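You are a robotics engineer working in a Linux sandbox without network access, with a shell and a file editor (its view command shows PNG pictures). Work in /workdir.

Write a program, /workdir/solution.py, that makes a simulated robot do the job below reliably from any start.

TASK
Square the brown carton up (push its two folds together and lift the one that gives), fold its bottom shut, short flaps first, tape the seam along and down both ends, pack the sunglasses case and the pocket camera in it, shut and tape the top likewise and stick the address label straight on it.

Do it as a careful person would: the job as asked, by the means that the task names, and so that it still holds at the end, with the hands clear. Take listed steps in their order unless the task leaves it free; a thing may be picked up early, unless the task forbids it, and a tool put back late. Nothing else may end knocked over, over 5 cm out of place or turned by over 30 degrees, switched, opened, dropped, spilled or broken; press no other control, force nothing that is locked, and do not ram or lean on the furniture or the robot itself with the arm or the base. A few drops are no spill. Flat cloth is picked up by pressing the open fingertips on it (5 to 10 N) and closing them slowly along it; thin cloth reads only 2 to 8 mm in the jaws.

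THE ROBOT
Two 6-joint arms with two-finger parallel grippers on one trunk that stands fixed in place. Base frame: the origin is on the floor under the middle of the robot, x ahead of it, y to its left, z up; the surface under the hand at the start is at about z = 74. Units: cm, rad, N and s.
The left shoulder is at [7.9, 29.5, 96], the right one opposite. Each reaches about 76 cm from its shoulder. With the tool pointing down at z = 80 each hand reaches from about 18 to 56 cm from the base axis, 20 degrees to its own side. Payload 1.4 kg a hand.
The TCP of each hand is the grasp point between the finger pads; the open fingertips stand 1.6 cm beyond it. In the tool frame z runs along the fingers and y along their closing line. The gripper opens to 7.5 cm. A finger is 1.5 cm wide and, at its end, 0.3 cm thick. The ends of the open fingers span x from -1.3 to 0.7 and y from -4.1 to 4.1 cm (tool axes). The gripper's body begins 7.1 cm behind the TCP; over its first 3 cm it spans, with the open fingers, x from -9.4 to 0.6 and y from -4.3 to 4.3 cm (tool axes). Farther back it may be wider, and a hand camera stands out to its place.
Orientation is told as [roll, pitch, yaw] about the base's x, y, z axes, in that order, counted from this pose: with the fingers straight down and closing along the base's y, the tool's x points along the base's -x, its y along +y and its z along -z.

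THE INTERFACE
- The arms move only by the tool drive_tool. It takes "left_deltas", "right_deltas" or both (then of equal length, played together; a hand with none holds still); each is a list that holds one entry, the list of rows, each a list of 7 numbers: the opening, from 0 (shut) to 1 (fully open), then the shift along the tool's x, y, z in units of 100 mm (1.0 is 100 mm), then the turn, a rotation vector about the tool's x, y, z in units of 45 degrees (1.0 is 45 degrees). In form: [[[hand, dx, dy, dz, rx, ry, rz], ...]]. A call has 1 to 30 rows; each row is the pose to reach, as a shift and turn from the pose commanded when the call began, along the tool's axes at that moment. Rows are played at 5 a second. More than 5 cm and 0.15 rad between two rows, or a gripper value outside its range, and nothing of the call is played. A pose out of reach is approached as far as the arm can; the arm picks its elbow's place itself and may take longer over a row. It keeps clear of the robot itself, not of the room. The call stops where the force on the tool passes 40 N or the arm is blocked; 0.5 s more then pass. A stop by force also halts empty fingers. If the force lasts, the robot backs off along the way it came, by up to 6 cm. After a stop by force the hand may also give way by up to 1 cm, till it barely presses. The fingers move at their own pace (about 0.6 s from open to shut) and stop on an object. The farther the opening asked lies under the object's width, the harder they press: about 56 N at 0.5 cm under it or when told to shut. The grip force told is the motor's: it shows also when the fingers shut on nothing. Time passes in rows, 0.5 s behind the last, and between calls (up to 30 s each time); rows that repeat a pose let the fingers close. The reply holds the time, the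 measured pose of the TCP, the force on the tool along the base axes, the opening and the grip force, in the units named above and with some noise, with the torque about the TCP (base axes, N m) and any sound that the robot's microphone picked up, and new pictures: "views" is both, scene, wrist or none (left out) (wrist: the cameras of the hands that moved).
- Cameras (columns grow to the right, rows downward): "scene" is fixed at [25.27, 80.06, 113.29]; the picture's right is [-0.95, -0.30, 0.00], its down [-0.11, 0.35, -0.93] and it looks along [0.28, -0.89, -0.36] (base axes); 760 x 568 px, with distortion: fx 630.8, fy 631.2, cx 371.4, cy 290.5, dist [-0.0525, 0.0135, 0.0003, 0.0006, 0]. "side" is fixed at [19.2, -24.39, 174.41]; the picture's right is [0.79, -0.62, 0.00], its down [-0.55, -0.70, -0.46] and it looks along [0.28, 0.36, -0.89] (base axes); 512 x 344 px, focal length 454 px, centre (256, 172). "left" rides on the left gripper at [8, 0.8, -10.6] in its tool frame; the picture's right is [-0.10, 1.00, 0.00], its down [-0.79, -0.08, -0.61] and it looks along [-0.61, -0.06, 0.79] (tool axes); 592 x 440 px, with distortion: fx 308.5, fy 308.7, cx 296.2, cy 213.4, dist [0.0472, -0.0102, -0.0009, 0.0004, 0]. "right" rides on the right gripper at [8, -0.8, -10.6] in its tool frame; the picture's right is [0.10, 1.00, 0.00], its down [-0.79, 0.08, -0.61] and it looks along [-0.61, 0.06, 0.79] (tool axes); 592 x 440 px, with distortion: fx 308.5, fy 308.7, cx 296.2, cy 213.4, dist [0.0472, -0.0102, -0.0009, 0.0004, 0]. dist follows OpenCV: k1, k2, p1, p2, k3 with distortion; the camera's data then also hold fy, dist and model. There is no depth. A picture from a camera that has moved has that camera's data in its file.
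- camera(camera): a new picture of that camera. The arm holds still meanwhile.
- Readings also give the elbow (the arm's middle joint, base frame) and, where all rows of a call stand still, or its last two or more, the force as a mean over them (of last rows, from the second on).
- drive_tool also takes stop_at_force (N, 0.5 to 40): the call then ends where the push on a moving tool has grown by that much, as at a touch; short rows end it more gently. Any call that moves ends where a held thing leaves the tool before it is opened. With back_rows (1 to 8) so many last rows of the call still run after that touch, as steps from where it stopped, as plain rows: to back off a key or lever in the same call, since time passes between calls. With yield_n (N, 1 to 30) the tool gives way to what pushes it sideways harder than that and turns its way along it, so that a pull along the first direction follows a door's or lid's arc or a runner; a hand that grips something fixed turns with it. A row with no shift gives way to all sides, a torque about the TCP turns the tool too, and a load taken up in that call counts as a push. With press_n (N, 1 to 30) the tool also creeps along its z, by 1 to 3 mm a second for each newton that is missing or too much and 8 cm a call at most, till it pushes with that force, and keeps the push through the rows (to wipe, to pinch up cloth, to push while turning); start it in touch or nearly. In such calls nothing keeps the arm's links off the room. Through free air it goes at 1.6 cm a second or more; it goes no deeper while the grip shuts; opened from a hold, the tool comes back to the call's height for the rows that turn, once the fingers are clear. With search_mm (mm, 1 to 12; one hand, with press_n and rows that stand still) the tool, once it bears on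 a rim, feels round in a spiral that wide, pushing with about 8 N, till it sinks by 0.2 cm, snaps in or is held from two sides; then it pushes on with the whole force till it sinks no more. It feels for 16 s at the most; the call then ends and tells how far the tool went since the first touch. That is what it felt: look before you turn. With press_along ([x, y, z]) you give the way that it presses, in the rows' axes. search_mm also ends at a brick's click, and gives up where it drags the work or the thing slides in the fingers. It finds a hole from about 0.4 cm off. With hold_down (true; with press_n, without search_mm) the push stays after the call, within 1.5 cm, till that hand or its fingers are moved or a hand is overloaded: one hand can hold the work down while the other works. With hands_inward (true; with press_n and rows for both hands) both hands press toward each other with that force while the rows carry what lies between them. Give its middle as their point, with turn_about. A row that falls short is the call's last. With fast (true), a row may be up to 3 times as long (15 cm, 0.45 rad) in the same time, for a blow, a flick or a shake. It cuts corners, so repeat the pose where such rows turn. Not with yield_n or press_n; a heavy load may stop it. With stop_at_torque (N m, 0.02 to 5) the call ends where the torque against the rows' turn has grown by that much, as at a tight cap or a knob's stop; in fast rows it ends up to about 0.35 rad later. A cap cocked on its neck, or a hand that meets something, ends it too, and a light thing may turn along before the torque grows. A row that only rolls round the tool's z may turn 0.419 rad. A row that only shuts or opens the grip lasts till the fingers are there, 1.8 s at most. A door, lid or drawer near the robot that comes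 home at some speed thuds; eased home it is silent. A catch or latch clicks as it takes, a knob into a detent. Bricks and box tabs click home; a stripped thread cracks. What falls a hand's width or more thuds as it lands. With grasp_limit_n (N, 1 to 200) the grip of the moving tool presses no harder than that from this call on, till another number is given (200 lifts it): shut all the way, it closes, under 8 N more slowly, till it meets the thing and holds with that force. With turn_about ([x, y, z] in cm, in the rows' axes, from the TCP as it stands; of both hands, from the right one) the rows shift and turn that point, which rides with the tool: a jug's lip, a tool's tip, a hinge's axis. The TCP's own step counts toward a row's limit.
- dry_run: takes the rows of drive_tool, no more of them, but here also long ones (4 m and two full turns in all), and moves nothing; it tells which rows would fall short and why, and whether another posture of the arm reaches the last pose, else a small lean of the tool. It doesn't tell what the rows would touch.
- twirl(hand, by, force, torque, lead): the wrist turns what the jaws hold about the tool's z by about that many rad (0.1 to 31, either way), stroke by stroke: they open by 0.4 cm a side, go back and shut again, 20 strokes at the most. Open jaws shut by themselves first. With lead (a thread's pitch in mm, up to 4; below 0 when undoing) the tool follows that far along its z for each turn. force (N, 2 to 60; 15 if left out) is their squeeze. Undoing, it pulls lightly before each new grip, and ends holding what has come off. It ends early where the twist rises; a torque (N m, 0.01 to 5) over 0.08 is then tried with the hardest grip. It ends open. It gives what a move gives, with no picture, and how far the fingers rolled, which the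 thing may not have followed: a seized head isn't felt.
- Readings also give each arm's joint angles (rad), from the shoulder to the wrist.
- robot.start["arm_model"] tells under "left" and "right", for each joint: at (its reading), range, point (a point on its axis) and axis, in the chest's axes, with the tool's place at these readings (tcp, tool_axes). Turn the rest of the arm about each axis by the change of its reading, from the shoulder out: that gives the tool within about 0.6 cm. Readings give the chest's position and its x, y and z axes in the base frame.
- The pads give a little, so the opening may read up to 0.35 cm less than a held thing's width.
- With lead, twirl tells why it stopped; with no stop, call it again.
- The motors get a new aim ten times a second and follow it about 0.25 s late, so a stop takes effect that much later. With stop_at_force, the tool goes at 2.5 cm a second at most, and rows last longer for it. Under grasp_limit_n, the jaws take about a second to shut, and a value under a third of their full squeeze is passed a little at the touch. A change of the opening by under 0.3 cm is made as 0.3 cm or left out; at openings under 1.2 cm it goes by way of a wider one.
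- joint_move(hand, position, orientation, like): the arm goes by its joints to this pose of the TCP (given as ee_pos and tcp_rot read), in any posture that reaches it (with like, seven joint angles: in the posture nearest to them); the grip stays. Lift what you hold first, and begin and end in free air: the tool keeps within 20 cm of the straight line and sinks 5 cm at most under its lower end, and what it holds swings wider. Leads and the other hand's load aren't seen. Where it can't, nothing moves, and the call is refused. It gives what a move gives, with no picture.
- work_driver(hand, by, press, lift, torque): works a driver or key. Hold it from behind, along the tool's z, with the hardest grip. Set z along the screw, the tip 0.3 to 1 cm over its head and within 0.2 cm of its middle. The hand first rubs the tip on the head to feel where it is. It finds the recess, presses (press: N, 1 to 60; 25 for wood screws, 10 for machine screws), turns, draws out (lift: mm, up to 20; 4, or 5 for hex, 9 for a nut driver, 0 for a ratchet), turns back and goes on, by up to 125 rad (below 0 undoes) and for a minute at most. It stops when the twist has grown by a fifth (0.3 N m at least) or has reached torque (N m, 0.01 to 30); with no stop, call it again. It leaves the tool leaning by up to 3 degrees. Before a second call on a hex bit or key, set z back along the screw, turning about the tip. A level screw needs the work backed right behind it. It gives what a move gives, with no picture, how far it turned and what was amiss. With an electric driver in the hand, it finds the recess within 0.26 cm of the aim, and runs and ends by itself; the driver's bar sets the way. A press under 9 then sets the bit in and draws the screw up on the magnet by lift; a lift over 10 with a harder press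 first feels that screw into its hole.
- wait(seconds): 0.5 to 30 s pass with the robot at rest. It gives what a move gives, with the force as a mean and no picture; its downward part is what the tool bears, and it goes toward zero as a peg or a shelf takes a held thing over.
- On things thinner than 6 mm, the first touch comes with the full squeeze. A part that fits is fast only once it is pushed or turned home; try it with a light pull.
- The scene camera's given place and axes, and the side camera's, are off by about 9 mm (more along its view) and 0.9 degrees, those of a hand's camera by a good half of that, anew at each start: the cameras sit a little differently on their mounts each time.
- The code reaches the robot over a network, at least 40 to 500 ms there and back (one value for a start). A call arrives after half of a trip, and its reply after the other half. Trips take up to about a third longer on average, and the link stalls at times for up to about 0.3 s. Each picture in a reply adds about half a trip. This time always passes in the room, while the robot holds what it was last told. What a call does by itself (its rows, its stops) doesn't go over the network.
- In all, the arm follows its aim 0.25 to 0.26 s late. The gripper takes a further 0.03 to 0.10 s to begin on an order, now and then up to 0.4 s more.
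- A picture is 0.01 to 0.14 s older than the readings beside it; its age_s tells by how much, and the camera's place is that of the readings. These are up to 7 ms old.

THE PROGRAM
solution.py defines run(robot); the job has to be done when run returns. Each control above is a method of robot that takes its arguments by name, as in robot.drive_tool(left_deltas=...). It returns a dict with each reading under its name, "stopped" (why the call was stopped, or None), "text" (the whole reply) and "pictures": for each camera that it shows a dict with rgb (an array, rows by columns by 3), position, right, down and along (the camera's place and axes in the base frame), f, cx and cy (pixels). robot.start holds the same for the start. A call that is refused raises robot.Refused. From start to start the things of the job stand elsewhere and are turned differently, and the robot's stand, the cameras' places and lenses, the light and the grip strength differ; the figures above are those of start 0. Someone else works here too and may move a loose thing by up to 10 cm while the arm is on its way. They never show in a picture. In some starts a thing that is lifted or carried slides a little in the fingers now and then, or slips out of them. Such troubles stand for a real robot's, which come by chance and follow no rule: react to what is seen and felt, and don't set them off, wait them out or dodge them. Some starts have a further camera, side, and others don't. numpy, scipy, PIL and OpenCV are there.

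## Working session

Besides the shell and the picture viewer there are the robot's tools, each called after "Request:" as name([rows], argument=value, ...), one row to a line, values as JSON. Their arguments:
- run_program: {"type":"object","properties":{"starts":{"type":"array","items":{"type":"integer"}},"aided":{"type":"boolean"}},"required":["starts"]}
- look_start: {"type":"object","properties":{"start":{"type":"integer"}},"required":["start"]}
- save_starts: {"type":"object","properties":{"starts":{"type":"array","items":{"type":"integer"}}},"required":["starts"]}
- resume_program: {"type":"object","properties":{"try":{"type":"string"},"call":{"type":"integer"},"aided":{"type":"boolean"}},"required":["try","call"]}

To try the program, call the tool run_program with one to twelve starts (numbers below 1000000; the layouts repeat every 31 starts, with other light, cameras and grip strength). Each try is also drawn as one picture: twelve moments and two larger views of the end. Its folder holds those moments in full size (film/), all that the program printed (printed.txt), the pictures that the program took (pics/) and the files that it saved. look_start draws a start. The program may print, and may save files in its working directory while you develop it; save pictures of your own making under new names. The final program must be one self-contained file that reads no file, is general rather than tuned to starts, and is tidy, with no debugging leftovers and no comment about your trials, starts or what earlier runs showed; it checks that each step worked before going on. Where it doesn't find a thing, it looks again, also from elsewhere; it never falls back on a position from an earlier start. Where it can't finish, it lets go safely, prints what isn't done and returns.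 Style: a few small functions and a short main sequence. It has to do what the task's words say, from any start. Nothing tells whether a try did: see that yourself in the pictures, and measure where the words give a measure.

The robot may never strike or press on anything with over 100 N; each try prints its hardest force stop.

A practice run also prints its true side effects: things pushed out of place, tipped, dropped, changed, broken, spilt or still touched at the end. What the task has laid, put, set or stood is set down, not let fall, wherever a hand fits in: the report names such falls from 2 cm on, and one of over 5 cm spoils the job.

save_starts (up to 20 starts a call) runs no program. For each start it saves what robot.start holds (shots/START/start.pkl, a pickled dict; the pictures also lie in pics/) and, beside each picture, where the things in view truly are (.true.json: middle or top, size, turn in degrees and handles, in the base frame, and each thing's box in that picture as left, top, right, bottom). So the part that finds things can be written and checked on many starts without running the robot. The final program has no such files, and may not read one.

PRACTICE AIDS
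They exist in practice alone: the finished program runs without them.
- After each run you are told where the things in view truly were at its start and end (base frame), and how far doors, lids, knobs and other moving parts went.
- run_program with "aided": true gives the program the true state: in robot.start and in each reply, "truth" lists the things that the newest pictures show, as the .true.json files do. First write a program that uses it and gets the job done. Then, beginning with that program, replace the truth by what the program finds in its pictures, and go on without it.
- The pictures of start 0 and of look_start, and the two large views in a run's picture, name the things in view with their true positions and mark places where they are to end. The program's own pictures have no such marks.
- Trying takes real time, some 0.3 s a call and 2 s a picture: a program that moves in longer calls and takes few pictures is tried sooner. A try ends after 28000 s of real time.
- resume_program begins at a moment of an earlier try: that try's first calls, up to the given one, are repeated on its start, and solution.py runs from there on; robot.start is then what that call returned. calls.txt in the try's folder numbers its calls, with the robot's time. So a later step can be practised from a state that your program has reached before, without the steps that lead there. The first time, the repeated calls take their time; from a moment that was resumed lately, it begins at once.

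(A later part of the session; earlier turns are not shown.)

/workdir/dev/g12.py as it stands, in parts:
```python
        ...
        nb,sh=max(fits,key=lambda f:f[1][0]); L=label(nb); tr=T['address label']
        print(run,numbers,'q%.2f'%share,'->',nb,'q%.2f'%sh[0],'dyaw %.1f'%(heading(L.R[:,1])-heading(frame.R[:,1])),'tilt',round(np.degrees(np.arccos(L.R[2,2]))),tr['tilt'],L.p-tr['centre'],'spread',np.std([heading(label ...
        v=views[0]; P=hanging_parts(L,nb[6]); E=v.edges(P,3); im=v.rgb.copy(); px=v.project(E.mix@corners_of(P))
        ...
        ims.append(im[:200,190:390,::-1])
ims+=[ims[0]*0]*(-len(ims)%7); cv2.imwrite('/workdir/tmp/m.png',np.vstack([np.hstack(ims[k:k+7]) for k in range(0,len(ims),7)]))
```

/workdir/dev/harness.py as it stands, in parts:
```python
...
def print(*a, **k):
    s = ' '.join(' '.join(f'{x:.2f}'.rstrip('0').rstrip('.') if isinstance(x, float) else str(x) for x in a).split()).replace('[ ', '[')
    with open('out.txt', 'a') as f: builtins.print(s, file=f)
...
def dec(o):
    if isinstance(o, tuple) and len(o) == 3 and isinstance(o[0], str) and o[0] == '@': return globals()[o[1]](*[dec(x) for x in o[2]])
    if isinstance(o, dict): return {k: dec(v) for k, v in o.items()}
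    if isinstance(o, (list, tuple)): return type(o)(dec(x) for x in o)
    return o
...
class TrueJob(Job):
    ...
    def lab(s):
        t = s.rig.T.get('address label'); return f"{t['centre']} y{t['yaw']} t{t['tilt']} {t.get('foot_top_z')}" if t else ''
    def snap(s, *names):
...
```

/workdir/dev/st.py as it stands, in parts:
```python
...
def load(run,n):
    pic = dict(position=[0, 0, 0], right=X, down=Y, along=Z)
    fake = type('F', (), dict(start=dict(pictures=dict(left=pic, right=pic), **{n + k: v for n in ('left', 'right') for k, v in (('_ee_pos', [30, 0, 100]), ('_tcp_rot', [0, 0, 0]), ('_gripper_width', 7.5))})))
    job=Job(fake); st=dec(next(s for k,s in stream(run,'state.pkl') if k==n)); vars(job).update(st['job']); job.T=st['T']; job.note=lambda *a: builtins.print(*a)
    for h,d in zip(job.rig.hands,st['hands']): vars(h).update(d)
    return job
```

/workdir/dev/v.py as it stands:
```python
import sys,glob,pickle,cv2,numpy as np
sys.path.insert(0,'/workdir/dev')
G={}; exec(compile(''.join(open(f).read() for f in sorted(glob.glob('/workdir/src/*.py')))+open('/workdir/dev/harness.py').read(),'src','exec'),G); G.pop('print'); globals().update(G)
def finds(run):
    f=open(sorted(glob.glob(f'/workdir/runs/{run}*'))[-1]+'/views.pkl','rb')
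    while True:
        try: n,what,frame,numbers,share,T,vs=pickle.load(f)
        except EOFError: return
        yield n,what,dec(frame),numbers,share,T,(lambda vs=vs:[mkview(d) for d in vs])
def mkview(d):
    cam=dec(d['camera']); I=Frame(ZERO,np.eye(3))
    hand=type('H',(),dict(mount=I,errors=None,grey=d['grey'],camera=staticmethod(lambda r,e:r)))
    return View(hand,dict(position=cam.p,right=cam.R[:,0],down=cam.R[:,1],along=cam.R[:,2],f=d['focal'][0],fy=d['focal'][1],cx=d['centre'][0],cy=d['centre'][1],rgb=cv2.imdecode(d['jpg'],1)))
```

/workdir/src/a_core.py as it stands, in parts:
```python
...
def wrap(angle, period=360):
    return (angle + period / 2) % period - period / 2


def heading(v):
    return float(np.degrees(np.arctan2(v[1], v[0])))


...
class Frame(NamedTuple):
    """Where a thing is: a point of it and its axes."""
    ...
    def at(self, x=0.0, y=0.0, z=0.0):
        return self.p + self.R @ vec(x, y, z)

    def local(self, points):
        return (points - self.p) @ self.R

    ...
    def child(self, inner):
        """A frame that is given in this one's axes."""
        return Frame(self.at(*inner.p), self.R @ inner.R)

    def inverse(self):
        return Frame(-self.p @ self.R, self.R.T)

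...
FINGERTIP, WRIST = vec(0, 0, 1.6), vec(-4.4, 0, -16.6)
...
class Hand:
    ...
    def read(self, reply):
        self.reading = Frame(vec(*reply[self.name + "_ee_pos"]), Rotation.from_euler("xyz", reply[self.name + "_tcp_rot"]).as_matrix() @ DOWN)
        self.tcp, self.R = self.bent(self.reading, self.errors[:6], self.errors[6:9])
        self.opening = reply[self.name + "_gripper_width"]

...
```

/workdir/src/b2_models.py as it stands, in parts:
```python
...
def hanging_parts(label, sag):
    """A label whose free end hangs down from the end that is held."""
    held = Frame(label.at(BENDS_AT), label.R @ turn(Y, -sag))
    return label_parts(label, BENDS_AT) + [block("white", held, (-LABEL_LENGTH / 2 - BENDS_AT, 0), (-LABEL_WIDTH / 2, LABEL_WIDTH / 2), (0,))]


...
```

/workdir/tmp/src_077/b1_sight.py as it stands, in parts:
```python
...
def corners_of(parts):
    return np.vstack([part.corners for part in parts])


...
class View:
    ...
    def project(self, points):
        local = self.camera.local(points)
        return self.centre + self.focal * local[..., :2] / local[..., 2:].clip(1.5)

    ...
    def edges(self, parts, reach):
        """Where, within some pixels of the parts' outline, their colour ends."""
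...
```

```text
truly, at the start (base frame, cm): sunglasses case middle [50.4, -27.0, 77.1], turned -93.0 degrees; brown carton inside top [46.0, 9.9, 81.3], turned -91.0 degrees; pocket camera middle [42.1, -26.6, 76.9], turned -93.0 degrees; address label middle [62.2, -27.7, 82.7], turned -93.0 degrees; brown carton left bottom flap middle [42.3, 13.0, 74.8], turned to 0.0 degrees (shut 90.0, open 0.0); brown carton front bottom flap middle [41.8, 10.0, 74.2], turned to 0.0 degrees (shut 90.0, open 0.0); brown carton back bottom flap middle [41.6, -4.0, 75.1], turned to 0.0 degrees (shut 90.0, open 0.0); brown carton right bottom flap middle [41.9, -7.0, 74.4], turned to -0.0 degrees (shut 90.0, open 0.0); brown carton left wall middle [50.5, 12.9, 74.8], turned to 2.0 degrees (shut 90.0, open 0.0); brown carton back wall middle [50.2, -4.1, 75.1], turned to 178.0 degrees (shut 90.0, open 0.0); lost property board middle [54.9, -27.3, 74.6], turned -93.0 degrees; brown carton right wall middle [50.2, -7.2, 74.4], turned to 2.0 degrees (shut 90.0, open 0.0); brown carton left top flap middle [58.8, 12.7, 74.8], turned to 0.0 degrees (shut 90.0, open 0.0); brown carton front top flap middle [59.1, 9.7, 74.2], turned to 0.0 degrees (shut 90.0, open 0.0); blue tape gun middle [51.5, 30.1, 78.1], turned 3.0 degrees; tape gun board middle [52.2, 30.1, 74.6], turned -87.0 degrees
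truly, at the end (base frame, cm): brown carton middle [44.9, -5.2, 79.2], turned -130.0 degrees; sunglasses case middle [36.4, 2.7, 76.6], turned 50.0 degrees; brown carton inside top [39.5, -0.6, 74.8], turned -130.0 degrees; pocket camera middle [42.5, -2.4, 76.4], turned 48.0 degrees; address label middle [41.1, -2.1, 84.5], turned -40.0 degrees; brown carton right top flap middle [35.1, -5.7, 83.9], turned to 90.0 degrees (shut 90.0, open 0.0); brown carton back top flap middle [36.6, 1.7, 84.3], turned to 90.2 degrees (shut 90.0, open 0.0); brown carton right wall middle [32.8, -8.4, 79.2], turned to 89.4 degrees (shut 90.0, open 0.0); brown carton back wall middle [33.9, 4.0, 79.2], turned to 90.6 degrees (shut 90.0, open 0.0); brown carton front top flap middle [42.2, -2.9, 84.3], turned to 90.3 degrees (shut 90.0, open 0.0); brown carton left top flap middle [43.7, 4.4, 83.9], turned to 90.0 degrees (shut 90.0, open 0.0); brown carton left wall middle [46.0, 7.2, 79.2], turned to 89.3 degrees (shut 90.0, open 0.0); brown carton back bottom flap middle [36.6, 1.7, 74.2], turned to 90.0 degrees (shut 90.0, open 0.0); brown carton left bottom flap middle [43.7, 4.4, 74.5], turned to 89.7 degrees (shut 90.0, open 0.0)
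truly, parts that move: brown carton left bottom flap turns from 90 (shut) to 0 (open) degrees: 0 at the start, 0 to 146.5 on the way, 89.7 at the end; brown carton front bottom flap turns from 90 (shut) to 0 (open) degrees: 0 at the start, 0 to 90.4 on the way, 90 at the end; brown carton back bottom flap turns from 90 (shut) to 0 (open) degrees: 0 at the start, -13.6 to 90.3 on the way, 90 at the end; brown carton right bottom flap turns from 90 (shut) to 0 (open) degrees: -0 at the start, -0 to 148.4 on the way, 89.7 at the end; brown carton left wall turns from 90 (shut) to 0 (open) degrees: 2 at the start, 2 to 135 on the way, 89.3 at the end; brown carton back wall turns from 90 (shut) to 0 (open) degrees: 178 at the start, 45 to 178 on the way, 90.6 at the end; brown carton right wall turns from 90 (shut) to 0 (open) degrees: 2 at the start, 2 to 135 on the way, 89.4 at the end; brown carton left top flap turns from 90 (shut) to 0 (open) degrees: 0 at the start, 0 to 138.2 on the way, 90 at the end

start 101: the program ran to its end; ended at 1857 s after 1004 calls; force stops 1, the hardest at 40 N; side effects: none; picture: runs/078_start101/film.png
truly, at the start (base frame, cm): brown carton middle [53.0, 26.6, 74.2], turned -109.0 degrees; sunglasses case middle [49.9, -12.2, 77.1], turned -88.0 degrees; brown carton inside top [48.8, 28.0, 81.3], turned -109.0 degrees; pocket camera middle [41.6, -12.4, 76.9], turned -88.0 degrees; address label middle [61.7, -11.8, 82.7], turned -88.0 degrees; brown carton back bottom flap middle [40.3, 16.1, 75.1], turned to 0.0 degrees (shut 90.0, open 0.0); brown carton right bottom flap middle [39.8, 13.1, 74.4], turned to -0.0 degrees (shut 90.0, open 0.0); brown carton front bottom flap middle [44.8, 29.3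, 74.2], turned to 0.0 degrees (shut 90.0, open 0.0); brown carton left bottom flap middle [46.2, 32.1, 74.8], turned to 0.0 degrees (shut 90.0, open 0.0); brown carton back wall middle [48.5, 13.3, 75.1], turned to 178.0 degrees (shut 90.0, open 0.0); brown carton left wall middle [54.0, 29.4, 74.8], turned to 2.0 degrees (shut 90.0, open 0.0); brown carton back top flap middle [56.7, 10.5, 75.1], turned to 0.0 degrees (shut 90.0, open 0.0); brown carton right top flap middle [55.4, 7.8, 74.4], turned to -0.0 degrees (shut 90.0, open 0.0); brown carton front top flap middle [61.2, 23.8, 74.2], turned to 0.0 degrees (shut 90.0, open 0.0); brown carton left top flap middle [61.8, 26.8, 74.8], turned to 0.0 degrees (shut 90.0, open 0.0); blue tape gun middle [54.1, 47.2, 78.1], turned -1.0 degrees
truly, at the end (base frame, cm): brown carton middle [50.0, 6.4, 79.2], turned -132.0 degrees; sunglasses case middle [41.9, 14.0, 76.6], turned 46.0 degrees; brown carton inside top [44.7, 11.1, 74.8], turned -132.0 degrees; pocket camera middle [47.6, 9.1, 76.4], turned 48.0 degrees; address label middle [45.7, 9.5, 84.5], turned -43.0 degrees; brown carton back top flap middle [41.8, 13.4, 84.3], turned to 90.2 degrees (shut 90.0, open 0.0); brown carton right top flap middle [40.1, 6.1, 83.9], turned to 90.0 degrees (shut 90.0, open 0.0); brown carton back wall middle [39.1, 15.7, 79.2], turned to 91.2 degrees (shut 90.0, open 0.0); brown carton right wall middle [37.8, 3.4, 79.2], turned to 88.8 degrees (shut 90.0, open 0.0); brown carton front top flap middle [47.4, 8.7, 84.3], turned to 90.3 degrees (shut 90.0, open 0.0); brown carton left top flap middle [49.0, 16.0, 83.9], turned to 90.0 degrees (shut 90.0, open 0.0); brown carton back bottom flap middle [41.8, 13.4,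 74.2], turned to 90.0 degrees (shut 90.0, open 0.0); brown carton left wall middle [51.3, 18.7, 79.2], turned to 88.8 degrees (shut 90.0, open 0.0); brown carton front bottom flap middle [47.4, 8.7, 74.2], turned to 90.0 degrees (shut 90.0, open 0.0); brown carton left bottom flap middle [49.0, 16.0, 74.5], turned to 89.7 degrees (shut 90.0, open 0.0)
truly, parts that move: brown carton back bottom flap turns from 90 (shut) to 0 (open) degrees: 0 at the start, -12.8 to 90.3 on the way, 90 at the end; brown carton right bottom flap turns from 90 (shut) to 0 (open) degrees: -0 at the start, -0 to 148.9 on the way, 89.7 at the end; brown carton front bottom flap turns from 90 (shut) to 0 (open) degrees: 0 at the start, -2.9 to 90.4 on the way, 90 at the end; brown carton left bottom flap turns from 90 (shut) to 0 (open) degrees: 0 at the start, 0 to 146.8 on the way, 89.7 at the end; brown carton back wall turns from 90 (shut) to 0 (open) degrees: 178 at the start, 45 to 178 on the way, 91.2 at the end; brown carton left wall turns from 90 (shut) to 0 (open) degrees: 2 at the start, 2 to 135 on the way, 88.8 at the end; brown carton back top flap turns from 90 (shut) to 0 (open) degrees: 0 at the start, -6.4 to 90.3 on the way, 90.2 at the end; brown carton right top flap turns from 90 (shut) to 0 (open) degrees: -0 at the start, -0 to 138.3 on the way, 90 at the end

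start 105: the program ran to its end; ended at 1388 s after 847 calls; force stops 0; side effects: none; picture: runs/078_start105/film.png
truly, at the start (base frame, cm): brown carton middle [51.9, 21.2, 74.2], turned -88.0 degrees; sunglasses case middle [44.8, -17.8, 77.1], turned -118.0 degrees; brown carton inside top [47.4, 21.0, 81.3], turned -88.0 degrees; pocket camera middle [37.5, -13.9, 76.9], turned -118.0 degrees; address label middle [55.3, -23.3, 82.7], turned -118.0 degrees; brown carton left bottom flap middle [43.5, 23.9, 74.8], turned to 0.0 degrees (shut 90.0, open 0.0); brown carton front bottom flap middle [43.3, 20.9, 74.2], turned to 0.0 degrees (shut 90.0, open 0.0); brown carton back bottom flap middle [43.8, 6.9, 75.1], turned to 0.0 degrees (shut 90.0, open 0.0); brown carton left wall middle [51.8, 24.2, 74.8], turned to 2.0 degrees (shut 90.0, open 0.0); brown carton right bottom flap middle [44.3, 3.9, 74.4], turned to -0.0 degrees (shut 90.0, open 0.0); brown carton back wall middle [52.4, 7.2, 75.1], turned to 178.0 degrees (shut 90.0, open 0.0); brown carton right wall middle [52.6, 4.2, 74.4], turned to 2.0 degrees (shut 90.0, open 0.0); brown carton left top flap middle [60.0, 24.5, 74.8], turned to 0.0 degrees (shut 90.0, open 0.0); brown carton front top flap middle [60.5, 21.5, 74.2], turned to 0.0 degrees (shut 90.0, open 0.0); brown carton back top flap middle [61.1, 7.6, 75.1], turned to 0.0 degrees (shut 90.0, open 0.0); brown carton right top flap middle [60.8, 4.5, 74.4], turned to -0.0 degrees (shut 90.0, open 0.0)
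truly, at the end (base frame, cm): brown carton middle [45.2, 5.3, 79.2], turned -133.0 degrees; sunglasses case middle [37.2, 13.5, 76.6], turned 48.0 degrees; brown carton inside top [39.9, 10.2, 74.8], turned -133.0 degrees; pocket camera middle [42.9, 7.6, 76.4], turned 46.0 degrees; address label middle [41.2, 8.7, 84.5], turned -43.0 degrees; brown carton back top flap middle [37.1, 12.5, 84.3], turned to 90.2 degrees (shut 90.0, open 0.0); brown carton right top flap middle [35.2, 5.3, 83.9], turned to 90.0 degrees (shut 90.0, open 0.0); brown carton back wall middle [34.5, 14.9, 79.2], turned to 91.2 degrees (shut 90.0, open 0.0); brown carton front top flap middle [42.5, 7.8, 84.3], turned to 90.3 degrees (shut 90.0, open 0.0); brown carton left top flap middle [44.4, 14.9, 83.9], turned to 90.0 degrees (shut 90.0, open 0.0); brown carton right wall middle [32.9, 2.7, 79.2], turned to 88.8 degrees (shut 90.0, open 0.0); brown carton back bottom flap middle [37.1, 12.5, 74.2], turned to 90.0 degrees (shut 90.0, open 0.0); brown carton left wall middle [46.7, 17.6, 79.2], turned to 88.8 degrees (shut 90.0, open 0.0); brown carton left bottom flap middle [44.4, 14.9, 74.5], turned to 89.7 degrees (shut 90.0, open 0.0); brown carton front bottom flap middle [42.5, 7.8, 74.2], turned to 90.0 degrees (shut 90.0, open 0.0); lost property board middle [48.8, -19.9, 74.6], turned -118.0 degrees
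truly, parts that move: brown carton left bottom flap turns from 90 (shut) to 0 (open) degrees: 0 at the start, 0 to 147.2 on the way, 89.7 at the end; brown carton front bottom flap turns from 90 (shut) to 0 (open) degrees: 0 at the start, -5.1 to 90.4 on the way, 90 at the end; brown carton back bottom flap turns from 90 (shut) to 0 (open) degrees: 0 at the start, -6.3 to 90.3 on the way, 90 at the end; brown carton left wall turns from 90 (shut) to 0 (open) degrees: 2 at the start, 2 to 135 on the way, 88.8 at the end; brown carton right bottom flap turns from 90 (shut) to 0 (open) degrees: -0 at the start, -0.1 to 147.3 on the way, 89.7 at the end; brown carton back wall turns from 90 (shut) to 0 (open) degrees: 178 at the start, 45 to 178 on the way, 91.2 at the end; brown carton right wall turns from 90 (shut) to 0 (open) degrees: 2 at the start, 2 to 135 on the way, 88.8 at the end; brown carton left top flap turns from 90 (shut) to 0 (open) degrees: 0 at the start, 0 to 138.2 on the way, 90 at the end
```

```bash
cd /workdir && cp -r src tmp/src_078 && dev/o 170 078 'STOP|^[a-z_]*: |Trouble|Error|heard [^sr]' | cut -c1-200; grep -n -E "spot|slide|grip|slid" runs/078_start103/out.txt | cut -c1-150 | tail -40
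```

```text
# 078_start100
# 078_start101
[144] STOP stopped in row 7 (right hand): the force on the tool passed its limit at 40 N (the readings are from after the stop); the commanded pose is now the measured on
square_up: stopped in row 7 (right hand): the force on the tool passed its limit at 40 N (the readings are from after the stop); the commanded pose is now the measured on
[225] STOP None ['left hand out of reach, approached as far as the arm can: row 3 (row 3: joint 4 at its end (1 is at the shoulder); short by 0.9 cm and 0.07 rad)']
[563] STOP stopped in row 7 (right hand): the held thing left the tool; the commanded pose is now the measured one []
pack_camera: stopped in row 7 (right hand): the held thing left the tool; the commanded pose is now the measured one
tape_seam: the tape gun has slid in the jaws
# 078_start102
# 078_start103
pack_case: the fingers did not get round the case
pack_case: the hand does not get at the case
pack_case: the hand does not get at the case
pack_case: the hand does not get at the case
| <run_path>.Trouble: the hand does not get at the case | raise Trouble(complaint) | File "solution.py", line 27, in expect | ~~~~~~^^^^^^^^^^^^^^^^^^^^^^^^^^^^^^^^^^^^^^
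# 078_start105
# 078_start111
# 078_start93
# 078_start94
[462] STOP stopped in row 6 (right hand): the held thing left the tool; the commanded pose is now the measured one []
pack_case: stopped in row 6 (right hand): the held thing left the tool; the commanded pose is now the measured one
# 078_start95
# 078_start96
pack_camera: the camera is not in the jaws
# 078_start97
# 078_start99
tape_seam: the tape gun has slid in the jaws
[545] STOP stopped in row 6 (right hand): the held thing left the tool; the commanded pose is now the measured one []
pack_camera: stopped in row 6 (right hand): the held thing left the tool; the commanded pose is now the measured one
[581] STOP stopped in row 6 (right hand): the held thing left the tool; the commanded pose is now the measured one []
pack_camera: stopped in row 6 (right hand): the held thing left the tool; the commanded pose is now the measured one
89:[282] gun gripped L[48.1 44.2 75.7]e[0. 0. 0.1]w2.18 C[42.3,13.8,86.1]y-136t90 bbf=53 fbf=53 ftf=1 lbf=89 lw=87 rbf=90
96:[307] gun gripped L[43.7 53.9 75.9]e[0. -0.1 -0.2]w2.18 C[42.3,13.8,86.1]y-136t90 bbf=53 fbf=53 ftf=1 lbf=89 lw=87 rbf=90
164:[425] == slide_carton C[39.2,11.2,86.1]y-84t90 bbf=90 fbf=90 ftf=1 lbf=90 lw=87 rbf=90
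180:[455] spot [0. 0. 0.] 35 3.18 C[50.0,10.3,79.2]y-89t90 bbf=90 btf=1 fbf=90 ftf=1 lbf=90 lw=87 rbf=90
185:[475] grip case 1.47 [0. -3.1 -1. ] [0. 0.1 -1. ] C[48.2,13.9,79.2]y-54t90 bbf=90 fbf=90 ftf=1 lbf=90 lw=87 rbf=90
191:[494] slide case [-5. -0. 0.] 0.84 [0.7 -0.2 -0.7] [-0.4 -0.9 -0. ] [0.2 -0.1 -1. ] C[48.2,13.9,79.2]y-54t90 bbf=90 fbf=90 ftf=1 lbf=90 lw=87 rbf=
192:[500] slid [55.6, -20.9, 77.1] R[55.3 -21.9 81.8]e[-1. -0.1 -2.8] C[48.2,13.9,79.2]y-54t90 bbf=90 fbf=90 ftf=1 lbf=90 lw=87 rbf=90
194:[507] slide case [-5. 0. 0.] 0.85 [0.7 -0.2 -0.7] [-0.4 -0.9 -0. ] [0.2 -0.1 -1. ] C[48.2,13.9,79.2]y-54t90 bbf=90 fbf=90 ftf=1 lbf=90 lw=87 rbf=9
195:[513] slid [55.6, -20.9, 77.1] R[55.6 -21.8 81.8]e[-1. -0.2 -2.8] C[48.2,13.9,79.2]y-54t90 bbf=90 fbf=90 ftf=1 lbf=90 lw=87 rbf=90
197:[520] slide case [-5. -0. 0.] 0.84 [0.7 -0.2 -0.7] [-0.4 -0.9 -0. ] [0.2 -0.1 -1. ] C[48.2,13.9,79.2]y-54t90 bbf=90 fbf=90 ftf=1 lbf=90 lw=87 rbf=
198:[526] slid [55.6, -20.9, 77.1] R[55.6 -21.8 81.8]e[-1.1 -0.2 -2.8] C[48.2,13.9,79.2]y-54t90 bbf=90 fbf=90 ftf=1 lbf=90 lw=87 rbf=90
200:[533] grip case -1.76 [0.1 -3.1 -0.7] [0.3 0.1 -1. ] C[48.2,13.9,79.2]y-54t90 bbf=90 fbf=90 ftf=1 lbf=90 lw=87 rbf=90
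205:[540] slide case [-5. -0. 0.] 0.88 [0.8 -0.1 -0.6] [-0.1 -1. -0. ] [0.2 -0. -1. ] C[48.2,13.9,79.2]y-54t90 bbf=90 fbf=90 ftf=1 lbf=90 lw=87 rbf=90
206:[546] slid [55.6, -20.9, 77.1] R[55.1 -21.9 81.7]e[-0.6 -0.2 -2.7] C[48.2,13.9,79.2]y-54t90 bbf=90 fbf=90 ftf=1 lbf=90 lw=87 rbf=90
208:[553] slide case [-5. -0. 0.] 0.86 [0.7 -0.2 -0.7] [-0.4 -0.9 -0. ] [0.2 -0.1 -1. ] C[48.2,13.9,79.2]y-54t90 bbf=90 fbf=90 ftf=1 lbf=90 lw=87 rbf=
209:[559] slid [55.6, -20.9, 77.1] R[55.6 -21.9 81.8]e[-1. -0.1 -2.8] C[48.2,13.9,79.2]y-54t90 bbf=90 fbf=90 ftf=1 lbf=90 lw=87 rbf=90
211:[566] slide case [-5. 0. 0.] 0.88 [0.7 -0.2 -0.7] [-0.4 -0.9 -0. ] [0.2 -0.1 -1. ] C[48.2,13.9,79.2]y-54t90 bbf=90 fbf=90 ftf=1 lbf=90 lw=87 rbf=9
212:[572] slid [55.6, -20.9, 77.1] R[55.6 -21.7 81.8]e[-1. -0.2 -2.8] C[48.2,13.9,79.2]y-54t90 bbf=90 fbf=90 ftf=1 lbf=90 lw=87 rbf=90
214:[579] grip case -1.77 [0.1 -3.1 -0.7] [0.3 0.1 -1. ] C[48.2,13.9,79.2]y-54t90 bbf=90 fbf=90 ftf=1 lbf=90 lw=87 rbf=90
219:[586] slide case [-5. -0. 0.] 0.85 [0.8 -0.1 -0.6] [-0.1 -1. -0. ] [0.2 -0. -1. ] C[48.2,13.9,79.2]y-54t90 bbf=90 fbf=90 ftf=1 lbf=90 lw=87 rbf=90
220:[592] slid [55.6, -20.9, 77.1] R[54.9 -22. 81.7]e[-0.5 -0.1 -2.7] C[48.2,13.9,79.2]y-54t90 bbf=90 fbf=90 ftf=1 lbf=90 lw=87 rbf=90
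222:[599] slide case [-5. -0. 0.] 0.85 [0.7 -0.2 -0.7] [-0.4 -0.9 -0. ] [0.2 -0.1 -1. ] C[48.2,13.9,79.2]y-54t90 bbf=90 fbf=90 ftf=1 lbf=90 lw=87 rbf=
223:[605] slid [55.6, -20.9, 77.1] R[55.6 -21.9 81.8]e[-1. -0.2 -2.8] C[48.2,13.9,79.2]y-54t90 bbf=90 fbf=90 ftf=1 lbf=90 lw=87 rbf=90
225:[612] slide case [-5. -0. 0.] 0.85 [0.7 -0.2 -0.7] [-0.4 -0.9 -0. ] [0.2 -0.1 -1. ] C[48.2,13.9,79.2]y-54t90 bbf=90 fbf=90 ftf=1 lbf=90 lw=87 rbf=
226:[618] slid [55.6, -20.9, 77.1] R[55.7 -21.9 81.8]e[-1. -0.1 -2.8] C[48.2,13.9,79.2]y-54t90 bbf=90 fbf=90 ftf=1 lbf=90 lw=87 rbf=90
228:[625] grip case -1.74 [0.1 -3.1 -0.7] [0.3 0.1 -1. ] C[48.2,13.9,79.2]y-54t90 bbf=90 fbf=90 ftf=1 lbf=90 lw=87 rbf=90
231:| <run_path>.Trouble: the hand does not get at the case | raise Trouble(complaint) | File "solution.py", line 27, in expect | ~~~~~~^^^^^^^^^^^^^^
```

```bash
cd /workdir && for s in 93 102; do grep -E "\] (way|plan|at label|pinched \[|lifted|seen hanging|hanging|lay |pressed \[|let go \[|dabbed|seen label)" runs/078_start$s/out.txt | sed -E 's/ C\[.*//' | cut -c1-170; done
```

```text
[888] way [9. 4. 0.] 0.13 1.11
[905] seen label [52.3 -15.7] -173 q78 err[0.3 -0.4]1
[913] plan right -105 -90 15 16 1.25 25 10 -2
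[920] at label [52.4, -15.5, 82.7] y96.0 t0 [82.6, 82.8] R[57.4 -17.1 82.8]e[0.1 0.1 -0.3]
[921] pinched [52.0, -15.2, 84.1] y91.0 t12 [82.7, 85.4] R[57.7 -17.2 85.2]e[-0.3 0.1 -0.4]
[922] lifted [52.1, -15.8, 95.7] y88.0 t35 [92.3, 99.1] R[57.4 -17.3 98.8]e[0. 0.2 0.2]
[928] seen hanging [46.2 9.1] 95 [1. -1. 1. 7. 0. -0. 16.] q82 err[-1.1 0.4]-84
[928] hanging [46.2, 8.3, 90.7] y-8.0 t41 [86.7, 94.6] 8.82 29.51 R[43.9 3.5 94.6]e[-0.1 -0. 0. ]
[931] lay [46.3, 9.0, 88.7] y1.0 t40 [84.7, 92.6] R[45. 3.8 92.6]e[0. 0. -0.3]
[932] lay [46.2, 8.7, 88.1] y2.0 t37 [84.4, 91.7] R[44.8 3.4 91.7]e[-0. -0.1 -0.5]
[933] lay [46.2, 8.7, 87.3] y5.0 t29 [84.5, 90.2] R[44.5 2.9 90.2]e[-0. -0. -0.]
[934] lay [46.0, 8.6, 86.8] y6.0 t24 [84.5, 89.2] R[44.3 2.6 89.2]e[-0.1 -0.1 -0.1]
[935] lay [45.9, 8.5, 86.2] y6.0 t17 [84.4, 88.0] R[44.1 2.5 88. ]e[-0.1 -0.1 -0. ]
[938] pressed [45.8, 8.5, 86.2] y8.0 t27 [84.5, 88.0] R[44.1 2.5 88. ]e[-0.1 -0.1 0. ]
[940] let go [45.9, 8.1, 84.7] y8.0 t6 [84.5, 84.9] R[41.2 2.6 87.3]e[-0.1 0.1 0.6]
[965] dabbed [45.9, 8.0, 84.5] y8.0 t0 [84.5, 84.5] L[43.3 4.8 86.6]e[0.2 -0.2 0.5]
[973] seen label [45.2 8.3] 99 q54 err[-0.3 0.1]1
[976] seen label [45.3 8. ] 98 q96 err[-0.2 -0.2]0
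[781] way [0. 0. 0.] 1.34 1.2
[798] seen label [46. -24.9] 173 q80 err[0.3 -0.4]1
[802] plan right -97.5 -90 15 16 1.25 25 10 -2
[807] at label [46.4, -25.2, 82.7] y82.0 t0 [82.6, 82.8] R[50.8 -27.5 82. ]e[-0.2 0. 0.5]
[808] pinched [46.2, -25.0, 84.1] y79.0 t11 [82.7, 85.5] R[50.9 -27.6 85. ]e[-0.3 0.1 -0.1]
[809] lifted [46.3, -25.6, 95.6] y74.0 t35 [92.1, 99.0] R[50.7 -27.5 98.6]e[-0. 0. 0.4]
[815] seen hanging [35.4 0.4] 112 [1. 1. 0. 6. 4. 14. 13.] q69 err[-3.5 -0.4]-66
[815] hanging [35.6, -0.3, 91.1] y6.0 t41 [87.0, 95.2] -3.54 32.84 R[34.8 -5. 94.8]e[0.1 -0. 0. ]
[817] lay [38.8, 0.6, 89.2] y2.0 t42 [85.0, 93.3] R[37.7 -3.9 92.9]e[-0.1 -0.1 0.1]
[818] lay [38.6, 0.1, 88.5] y2.0 t40 [84.4, 92.5] R[37.3 -4.5 92.1]e[-0.1 -0.2 -0.1]
[819] lay [38.2, -0.4, 87.9] y4.0 t33 [84.4, 91.3] R[36.7 -5.3 90.9]e[0. 0.2 0. ]
[820] lay [38.0, -0.4, 87.3] y6.0 t27 [84.4, 90.1] R[36.3 -5.6 89.7]e[-0.1 0. 0.1]
[821] lay [37.5, -0.4, 86.6] y7.0 t20 [84.4, 88.8] R[35.7 -5.9 88.4]e[0. 0.1 0.2]
[824] pressed [37.5, -0.4, 86.6] y6.0 t29 [84.5, 88.8] R[35.8 -5.7 88.4]e[0. -0.1 0.2]
[826] let go [37.3, -0.9, 84.5] y8.0 t0 [84.5, 84.5] R[32.9 -5.1 88.5]e[0. 0. 0.]
[851] dabbed [37.3, -0.9, 84.5] y8.0 t0 [84.5, 84.5] L[34.6 -3.9 86.8]e[0.1 0. 0.2]
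[859] seen label [36.3 -0.6] 98 q100 err[-0.3 -0.3]0
```

```bash
cd /workdir/dev && cat > g14.py <<'E'
from v import *
import re
ims=[]
for d in sorted(glob.glob('/workdir/runs/078_*')):
    run=d.split('/')[-1]
    for n,what,frame,numbers,share,T,mk in finds(run):
        if what!='hanging': continue
        t=T['address label']; plan=re.findall(r'plan (.*?) C\[',open(d+'/out.txt').read())[-1]
        P=hanging_parts(frame,numbers[6]); z=corners_of(P)[:,2]
        print(run[4:],plan,numbers,'phi %.0f'%np.degrees(np.arcsin(frame.R[2,1])),'tilt %.0f'%np.degrees(np.arccos(frame.R[2,2])),t['tilt'],'yaw %.1f'%wrap(heading(frame.R[:,1]),180),t['yaw'],'dz %.1f %.1f'%(z.max()-z.min(),t['foot_top_z'][1]-t['foot_top_z'][0]))
        if run[9:] in ('93','102'):
            print(t)
            v=mk()[0]; E=v.edges(P,3); im=v.rgb.copy(); px=v.project(E.mix@corners_of(P))
            im=cv2.resize(im[:220,170:420],None,fx=3,fy=3,interpolation=cv2.INTER_CUBIC)
            for p,w in zip((px-(170,0)+0.5)*3-0.5,E.weight): cv2.circle(im,tuple(np.int32(p*16).tolist()),30,(0,255,0) if w>0 else (255,0,0),-1,cv2.LINE_AA,4)
            ims.append(im[:,:,::-1])
cv2.imwrite('/workdir/tmp/m.png',np.hstack(ims))
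E
python3 g14.py
```

```text
start100 right 0 90 15 0 1.43 25 0 2 [ 0.   0.3 -0.  -1.9  1.9 -1.2 12.4] phi -2 tilt 41 39 yaw -39.5 -40.0 dz 7.1 6.8
start101 right 0 -90 15 0 1.19 25 0 2 [ 0.3  0.5 -0.3 -1.7  0.5 -0.5 16.4] phi -2 tilt 39 39 yaw -40.3 -42.0 dz 6.5 6.6
start102 right -97.5 -90 15 16 1.25 25 10 -2 [ 1.4  0.8  0.3  5.7  4.3 14.2 13.1] phi 22 tilt 45 41 yaw 4.6 6.0 dz 9.0 8.2
{'name': 'address label', 'centre': [35.6, -0.3, 91.1], 'size': [7.6, 11.4, 0.0], 'yaw': 6.0, 'tilt': 41, 'foot_top_z': [87.0, 95.2]}
start105 right 0 90 15 0 1.43 25 0 2 [-0.4  0.1 -0.1 -1.6  0.9 -0.4 13.1] phi -1 tilt 40 39 yaw -42.0 -43.0 dz 6.8 6.7
start111 right -22.5 -90 15 0 1.43 25 0 2 [ 0.3  0.1  0.3 -1.4  1.6  0.4 12.4] phi -1 tilt 41 39 yaw -36.6 -37.0 dz 6.8 6.7
start93 right -105 -90 15 16 1.25 25 10 -2 [ 1.2 -0.7  0.7  7.3  0.4 -0.5 16.2] phi 14 tilt 40 41 yaw -6.2 -8.0 dz 7.8 7.9
{'name': 'address label', 'centre': [46.2, 8.3, 90.7], 'size': [7.6, 11.4, 0.0], 'yaw': -8.0, 'tilt': 41, 'foot_top_z': [86.7, 94.6]}
start94 right 0 90 15 8 1.43 25 0 2 [ 0.2  0.1 -0.  -1.6  1.8 -1.2 12.1] phi -2 tilt 41 39 yaw -39.6 -40.0 dz 7.0 6.6
start95 right 0 -90 15 8 1.04 25 0 2 [ 0.2  0.2  0.3 -3.2  0.4 -1.  12. ] phi -3 tilt 40 39 yaw -37.3 -39.0 dz 7.0 6.6
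start96 right 0 90 15 0 1.1 25 0 2 [-0.8  0.1  0.1 -1.1  2.8 -1.5 13.9] phi -2 tilt 42 39 yaw -38.6 -40.0 dz 7.1 6.7
start97 right 0 -90 15 0 1.22 25 0 2 [ 0.1  0.2  0.4 -1.6  2.3 -1.9 13.5] phi -2 tilt 41 39 yaw -39.9 -40.0 dz 7.1 6.7
start99 right 0 -90 25 0 1.43 25 0 2 [-0.3 -0.1 -0.1 -1.6  3.3 -2.2 13. ] phi -3 tilt 42 40 yaw -39.0 -39.0 dz 7.3 6.8
```

View /workdir/tmp/m.png

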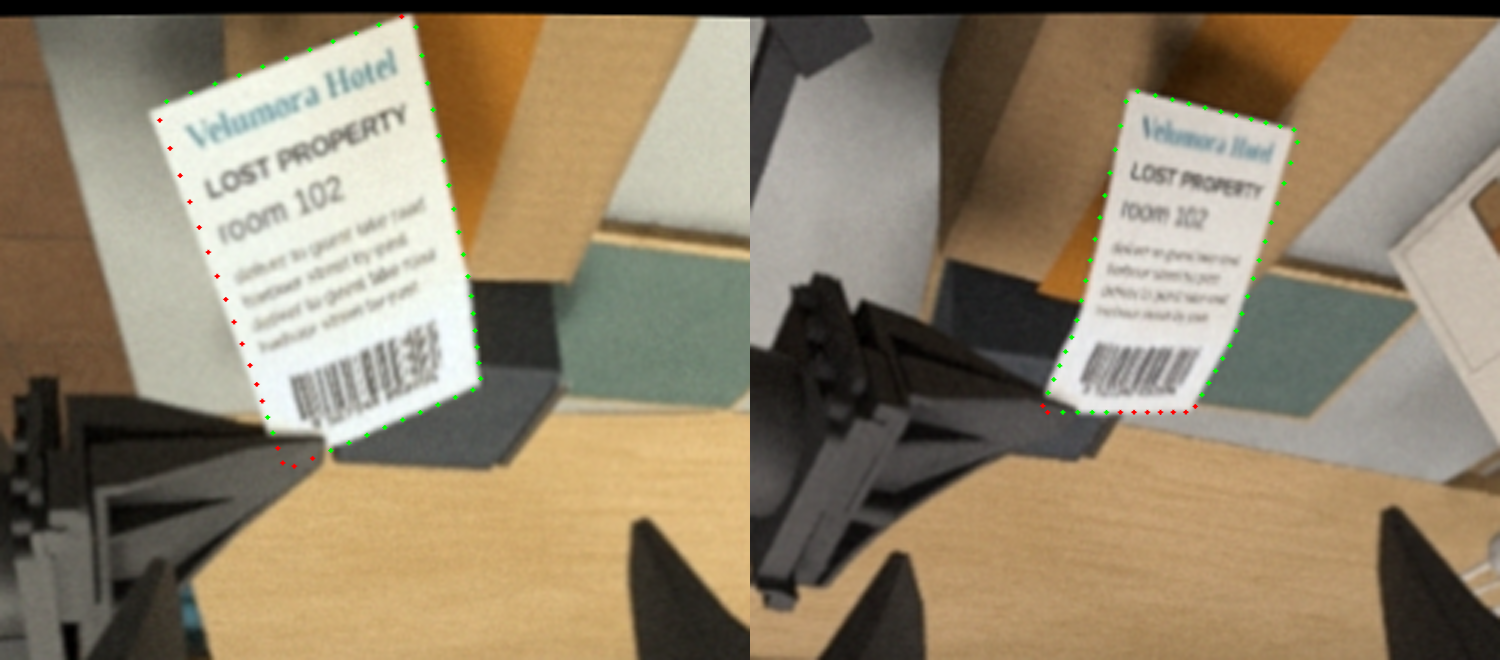

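```bash
cd /workdir/dev && cat > g15.py <<'E'
from v import *
def stream(d,name):
    f=open(d+'/'+name,'rb')
    while True:
        try: yield pickle.load(f)
        except EOFError: return
for run in sys.argv[1:]:
    d=glob.glob('/workdir/runs/'+run)[0]
    n,what,frame,numbers,share,T,mk=[f for f in finds(run) if f[1]=='hanging'][-1]
    st={k:dec(s) for k,s in stream(d,'state.pkl') if n<=k<n+14}; rp={k:r for k,r in stream(d,'replies.pkl') if n<=k<n+14}
    h=st[n]['hands'][1]; H0=Frame(h['tcp'],h['R']); rel=H0.inverse().child(frame)
    print(run,'pinch on label',frame.local(H0.at(*FINGERTIP)),'goal',st[n+6]['job']['label'].p,st[n+6]['job']['label'].yaw-90,'true carton',T['brown carton']['yaw']+90)
    for k in st:
        h=st[k]['hands'][1]; L=Frame(h['tcp'],h['R']).child(rel); t=[t for t in rp[k].get('truth',[]) if t['name']=='address label']
        if t: t=t[0]; print(k,L.p,t['centre'],'yhead %.1f xhead %.1f'%(wrap(heading(L.R[:,1]),180),wrap(heading(L.R[:,0])-90,180)),t['yaw'],'tilt %.0f'%np.degrees(np.arccos(L.R[2,2])),t['tilt'],t['foot_top_z'],h['opening'])
E
python3 g15.py 078_start93 078_start102 078_start100; grep -E "seen carton" /workdir/runs/078_start{93,102}/out.txt | sed -E 's/.*out.txt://' | awk -F'[][]' '$2>780' | cut -c1-100
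```

```text
078_start93 pinch on label [-6.   2.3 -1.7] goal [45.6  8.5 85. ] 2.5766314542620705 true carton -1.0
928 [46.2  9.1 91.7] [46.2, 8.3, 90.7] yhead -6.2 xhead 4.8 -8.0 tilt 40 41 [86.7, 94.6] 0.03
929 [46.3  9.6 91. ] [46.2, 8.9, 89.8] yhead 2.1 xhead 13.5 1.0 tilt 41 41 [85.8, 93.8] 0.03
930 [46.3  9.6 91.2] [46.2, 8.9, 90.1] yhead 2.2 xhead 13.6 1.0 tilt 41 40 [86.2, 94.1] 0.03
931 [46.4  9.7 89.7] [46.3, 9.0, 88.7] yhead 2.3 xhead 13.6 1.0 tilt 41 40 [84.7, 92.6] 0.03
932 [46.2  9.2 88.9] [46.2, 8.7, 88.1] yhead 2.4 xhead 13.4 2.0 tilt 40 37 [84.4, 91.7] 0.03
933 [46.   8.7 87.4] [46.2, 8.7, 87.3] yhead 2.4 xhead 13.4 5.0 tilt 40 29 [84.5, 90.2] 0.03
934 [45.7  8.5 86.3] [46.0, 8.6, 86.8] yhead 2.3 xhead 13.4 6.0 tilt 40 24 [84.5, 89.2] 0.03
935 [45.5  8.3 85.2] [45.9, 8.5, 86.2] yhead 2.4 xhead 13.5 6.0 tilt 40 17 [84.4, 88.0] 0.03
936 [45.5  8.3 85.2] [45.9, 8.5, 86.2] yhead 2.4 xhead 13.5 6.0 tilt 40 17 [84.5, 88.0] 0.03
937 [45.5  8.3 85.2] [45.9, 8.5, 86.2] yhead 2.4 xhead 13.5 6.0 tilt 40 17 [84.5, 88.0] 0.03
938 [45.5  8.3 85.1] [45.8, 8.5, 86.2] yhead 2.5 xhead 13.6 8.0 tilt 40 27 [84.5, 88.0] 0.03
939 [45.5  8.3 85.1] [45.8, 8.3, 85.9] yhead 2.6 xhead 13.5 8.0 tilt 40 21 [84.5, 87.4] 1.22
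940 [42.5  8.4 84.4] [45.9, 8.1, 84.7] yhead 2.5 xhead 14.1 8.0 tilt 41 6 [84.5, 84.9] 1.22
941 [38.8  3.9 93.9] [45.9, 8.1, 84.7] yhead 2.5 xhead 13.5 8.0 tilt 40 6 [84.5, 84.9] 1.22
078_start102 pinch on label [-5.7  2.1 -1.5] goal [36.8 -0.  85. ] 1.028248819283462 true carton -2.0
815 [35.4  0.4 91.6] [35.6, -0.3, 91.1] yhead 4.6 xhead 22.5 6.0 tilt 45 41 [87.0, 95.2] 0.03
816 [38.4  1.2 92. ] [38.6, 0.5, 91.3] yhead 1.2 xhead 19.1 2.0 tilt 45 43 [87.2, 95.5] 0.03
817 [38.5  1.4 89.8] [38.8, 0.6, 89.2] yhead 0.8 xhead 19.4 2.0 tilt 46 42 [85.0, 93.3] 0.03
818 [38.2  0.8 89. ] [38.6, 0.1, 88.5] yhead 0.8 xhead 19.2 2.0 tilt 46 40 [84.4, 92.5] 0.03
819 [37.6 -0.  87.7] [38.2, -0.4, 87.9] yhead 0.7 xhead 19.0 4.0 tilt 45 33 [84.4, 91.3] 0.03
820 [37.2 -0.3 86.5] [38.0, -0.4, 87.3] yhead 0.7 xhead 19.1 6.0 tilt 46 27 [84.4, 90.1] 0.03
821 [36.6 -0.6 85.3] [37.5, -0.4, 86.6] yhead 0.7 xhead 19.2 7.0 tilt 46 20 [84.4, 88.8] 0.03
822 [36.6 -0.6 85.3] [37.5, -0.4, 86.6] yhead 0.7 xhead 19.2 7.0 tilt 46 20 [84.4, 88.8] 0.03
823 [36.6 -0.6 85.3] [37.5, -0.4, 86.6] yhead 0.7 xhead 19.2 7.0 tilt 46 20 [84.4, 88.8] 0.03
824 [36.6 -0.4 85.2] [37.5, -0.4, 86.6] yhead 1.1 xhead 19.7 6.0 tilt 46 29 [84.5, 88.8] 0.03
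825 [36.6 -0.3 85.3] [37.2, -0.3, 86.4] yhead 1.4 xhead 19.7 8.0 tilt 45 20 [84.5, 88.4] 1.22
826 [33.7  0.2 85.4] [37.3, -0.9, 84.5] yhead 0.8 xhead 19.2 8.0 tilt 46 0 [84.5, 84.5] 1.22
827 [33.5 -0.7 92.3] [37.3, -0.9, 84.5] yhead -5.5 xhead 28.5 8.0 tilt 60 0 [84.5, 84.5] 1.22
828 [ 21.5 -34.9 104.3] [37.3, -0.9, 84.5] yhead 88.5 xhead -87.8 8.0 tilt 100 0 [84.5, 84.5] 7.49
078_start100 pinch on label [-4.3 -0.3 -0.9] goal [41.9 -2.  85. ] -39.85336097490541 true carton -40.0
805 [41.3 -2.4 91.6] [40.2, -2.6, 90.8] yhead -39.5 xhead -41.5 -40.0 tilt 41 39 [87.4, 94.2] 0.03
806 [42.7 -1.  91. ] [41.7, -1.3, 90.2] yhead -39.4 xhead -41.5 -40.0 tilt 41 40 [86.8, 93.6] 0.03
807 [42.8 -0.6 91.3] [41.8, -1.0, 90.5] yhead -39.2 xhead -41.4 -40.0 tilt 41 39 [87.1, 93.8] 0.03
808 [42.9 -0.5 89.4] [41.9, -0.8, 88.6] yhead -39.1 xhead -41.3 -40.0 tilt 41 39 [85.3, 92.0] 0.03
809 [42.3 -1.1 88.2] [41.4, -1.2, 87.6] yhead -39.3 xhead -41.4 -40.0 tilt 41 36 [84.5, 90.8] 0.03
810 [42.  -1.6 87. ] [41.3, -1.4, 87.0] yhead -39.5 xhead -41.6 -40.0 tilt 41 28 [84.4, 89.5] 0.03
811 [41.8 -2.1 85.5] [41.3, -1.7, 86.3] yhead -39.5 xhead -41.5 -40.0 tilt 41 19 [84.4, 88.1] 0.03
812 [41.6 -2.3 84.2] [41.2, -1.9, 85.6] yhead -39.4 xhead -41.4 -40.0 tilt 41 9 [84.5, 86.7] 0.03
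813 [41.7 -2.4 84.1] [41.2, -1.9, 85.6] yhead -39.5 xhead -41.5 -40.0 tilt 41 9 [84.5, 86.7] 0.03
814 [41.7 -2.4 84.1] [41.2, -1.9, 85.6] yhead -39.5 xhead -41.5 -40.0 tilt 41 9 [84.5, 86.7] 0.03
815 [41.7 -2.4 84.2] [41.2, -1.9, 85.6] yhead -39.5 xhead -41.5 -40.0 tilt 41 10 [84.4, 86.8] 0.03
816 [41.7 -2.3 84.2] [41.2, -2.0, 85.3] yhead -39.4 xhead -41.4 -40.0 tilt 41 9 [84.4, 86.2] 1.25
817 [39.7 -4.7 84. ] [41.1, -2.0, 84.7] yhead -39.6 xhead -41.5 -40.0 tilt 41 6 [84.4, 85.0] 1.25
818 [ 33.8 -11.3  94.4] [41.1, -2.0, 84.6] yhead -39.4 xhead -39.9 -40.0 tilt 46 3 [84.4, 84.7] 1.25
[859] seen carton [38.6 4.7] -40 [4. 98. 87. 106. 90.] q69 err[0.4 -0. ]0
[888] seen carton [38.6 4.7] -40 [4. 96. 87. 103. 90.] q70 err[0.4 0. ]1
[902] seen carton [47.7 8.5] 2 [-1. 91. 92. 111. 90.] q67 err[0.3 -0.2]3
[909] seen carton [47.9 8.4] 0 [1. 91. 90. 109. 88.] q60 err[0.5 -0.2]1
[912] seen carton [47.9 8.6] 3 [-2. 92. 91. 116. 85.] q76 err[0.5 -0.1]4
[970] seen carton [47.7 8.4] 2 [-1. 91. 94. 111. 89.] q66 err[0.3 -0.3]3
[781] seen carton [38.6 0.4] -39 [6. 92. 92. 105. 86.] q77 err[0.1 0.1]2
[795] seen carton [39.1 0.1] 1 [-1. 87. 91. 122. 84.] q66 err[0.1 -0.7]3
[802] seen carton [39.1 0. ] 1 [-1. 86. 92. 123. 83.] q73 err[0.1 -0.7]3
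[856] seen carton [39. 0.8] 0 [6. 92. 88. 125. 86.] q67 err[0.1 -0.2]2
```

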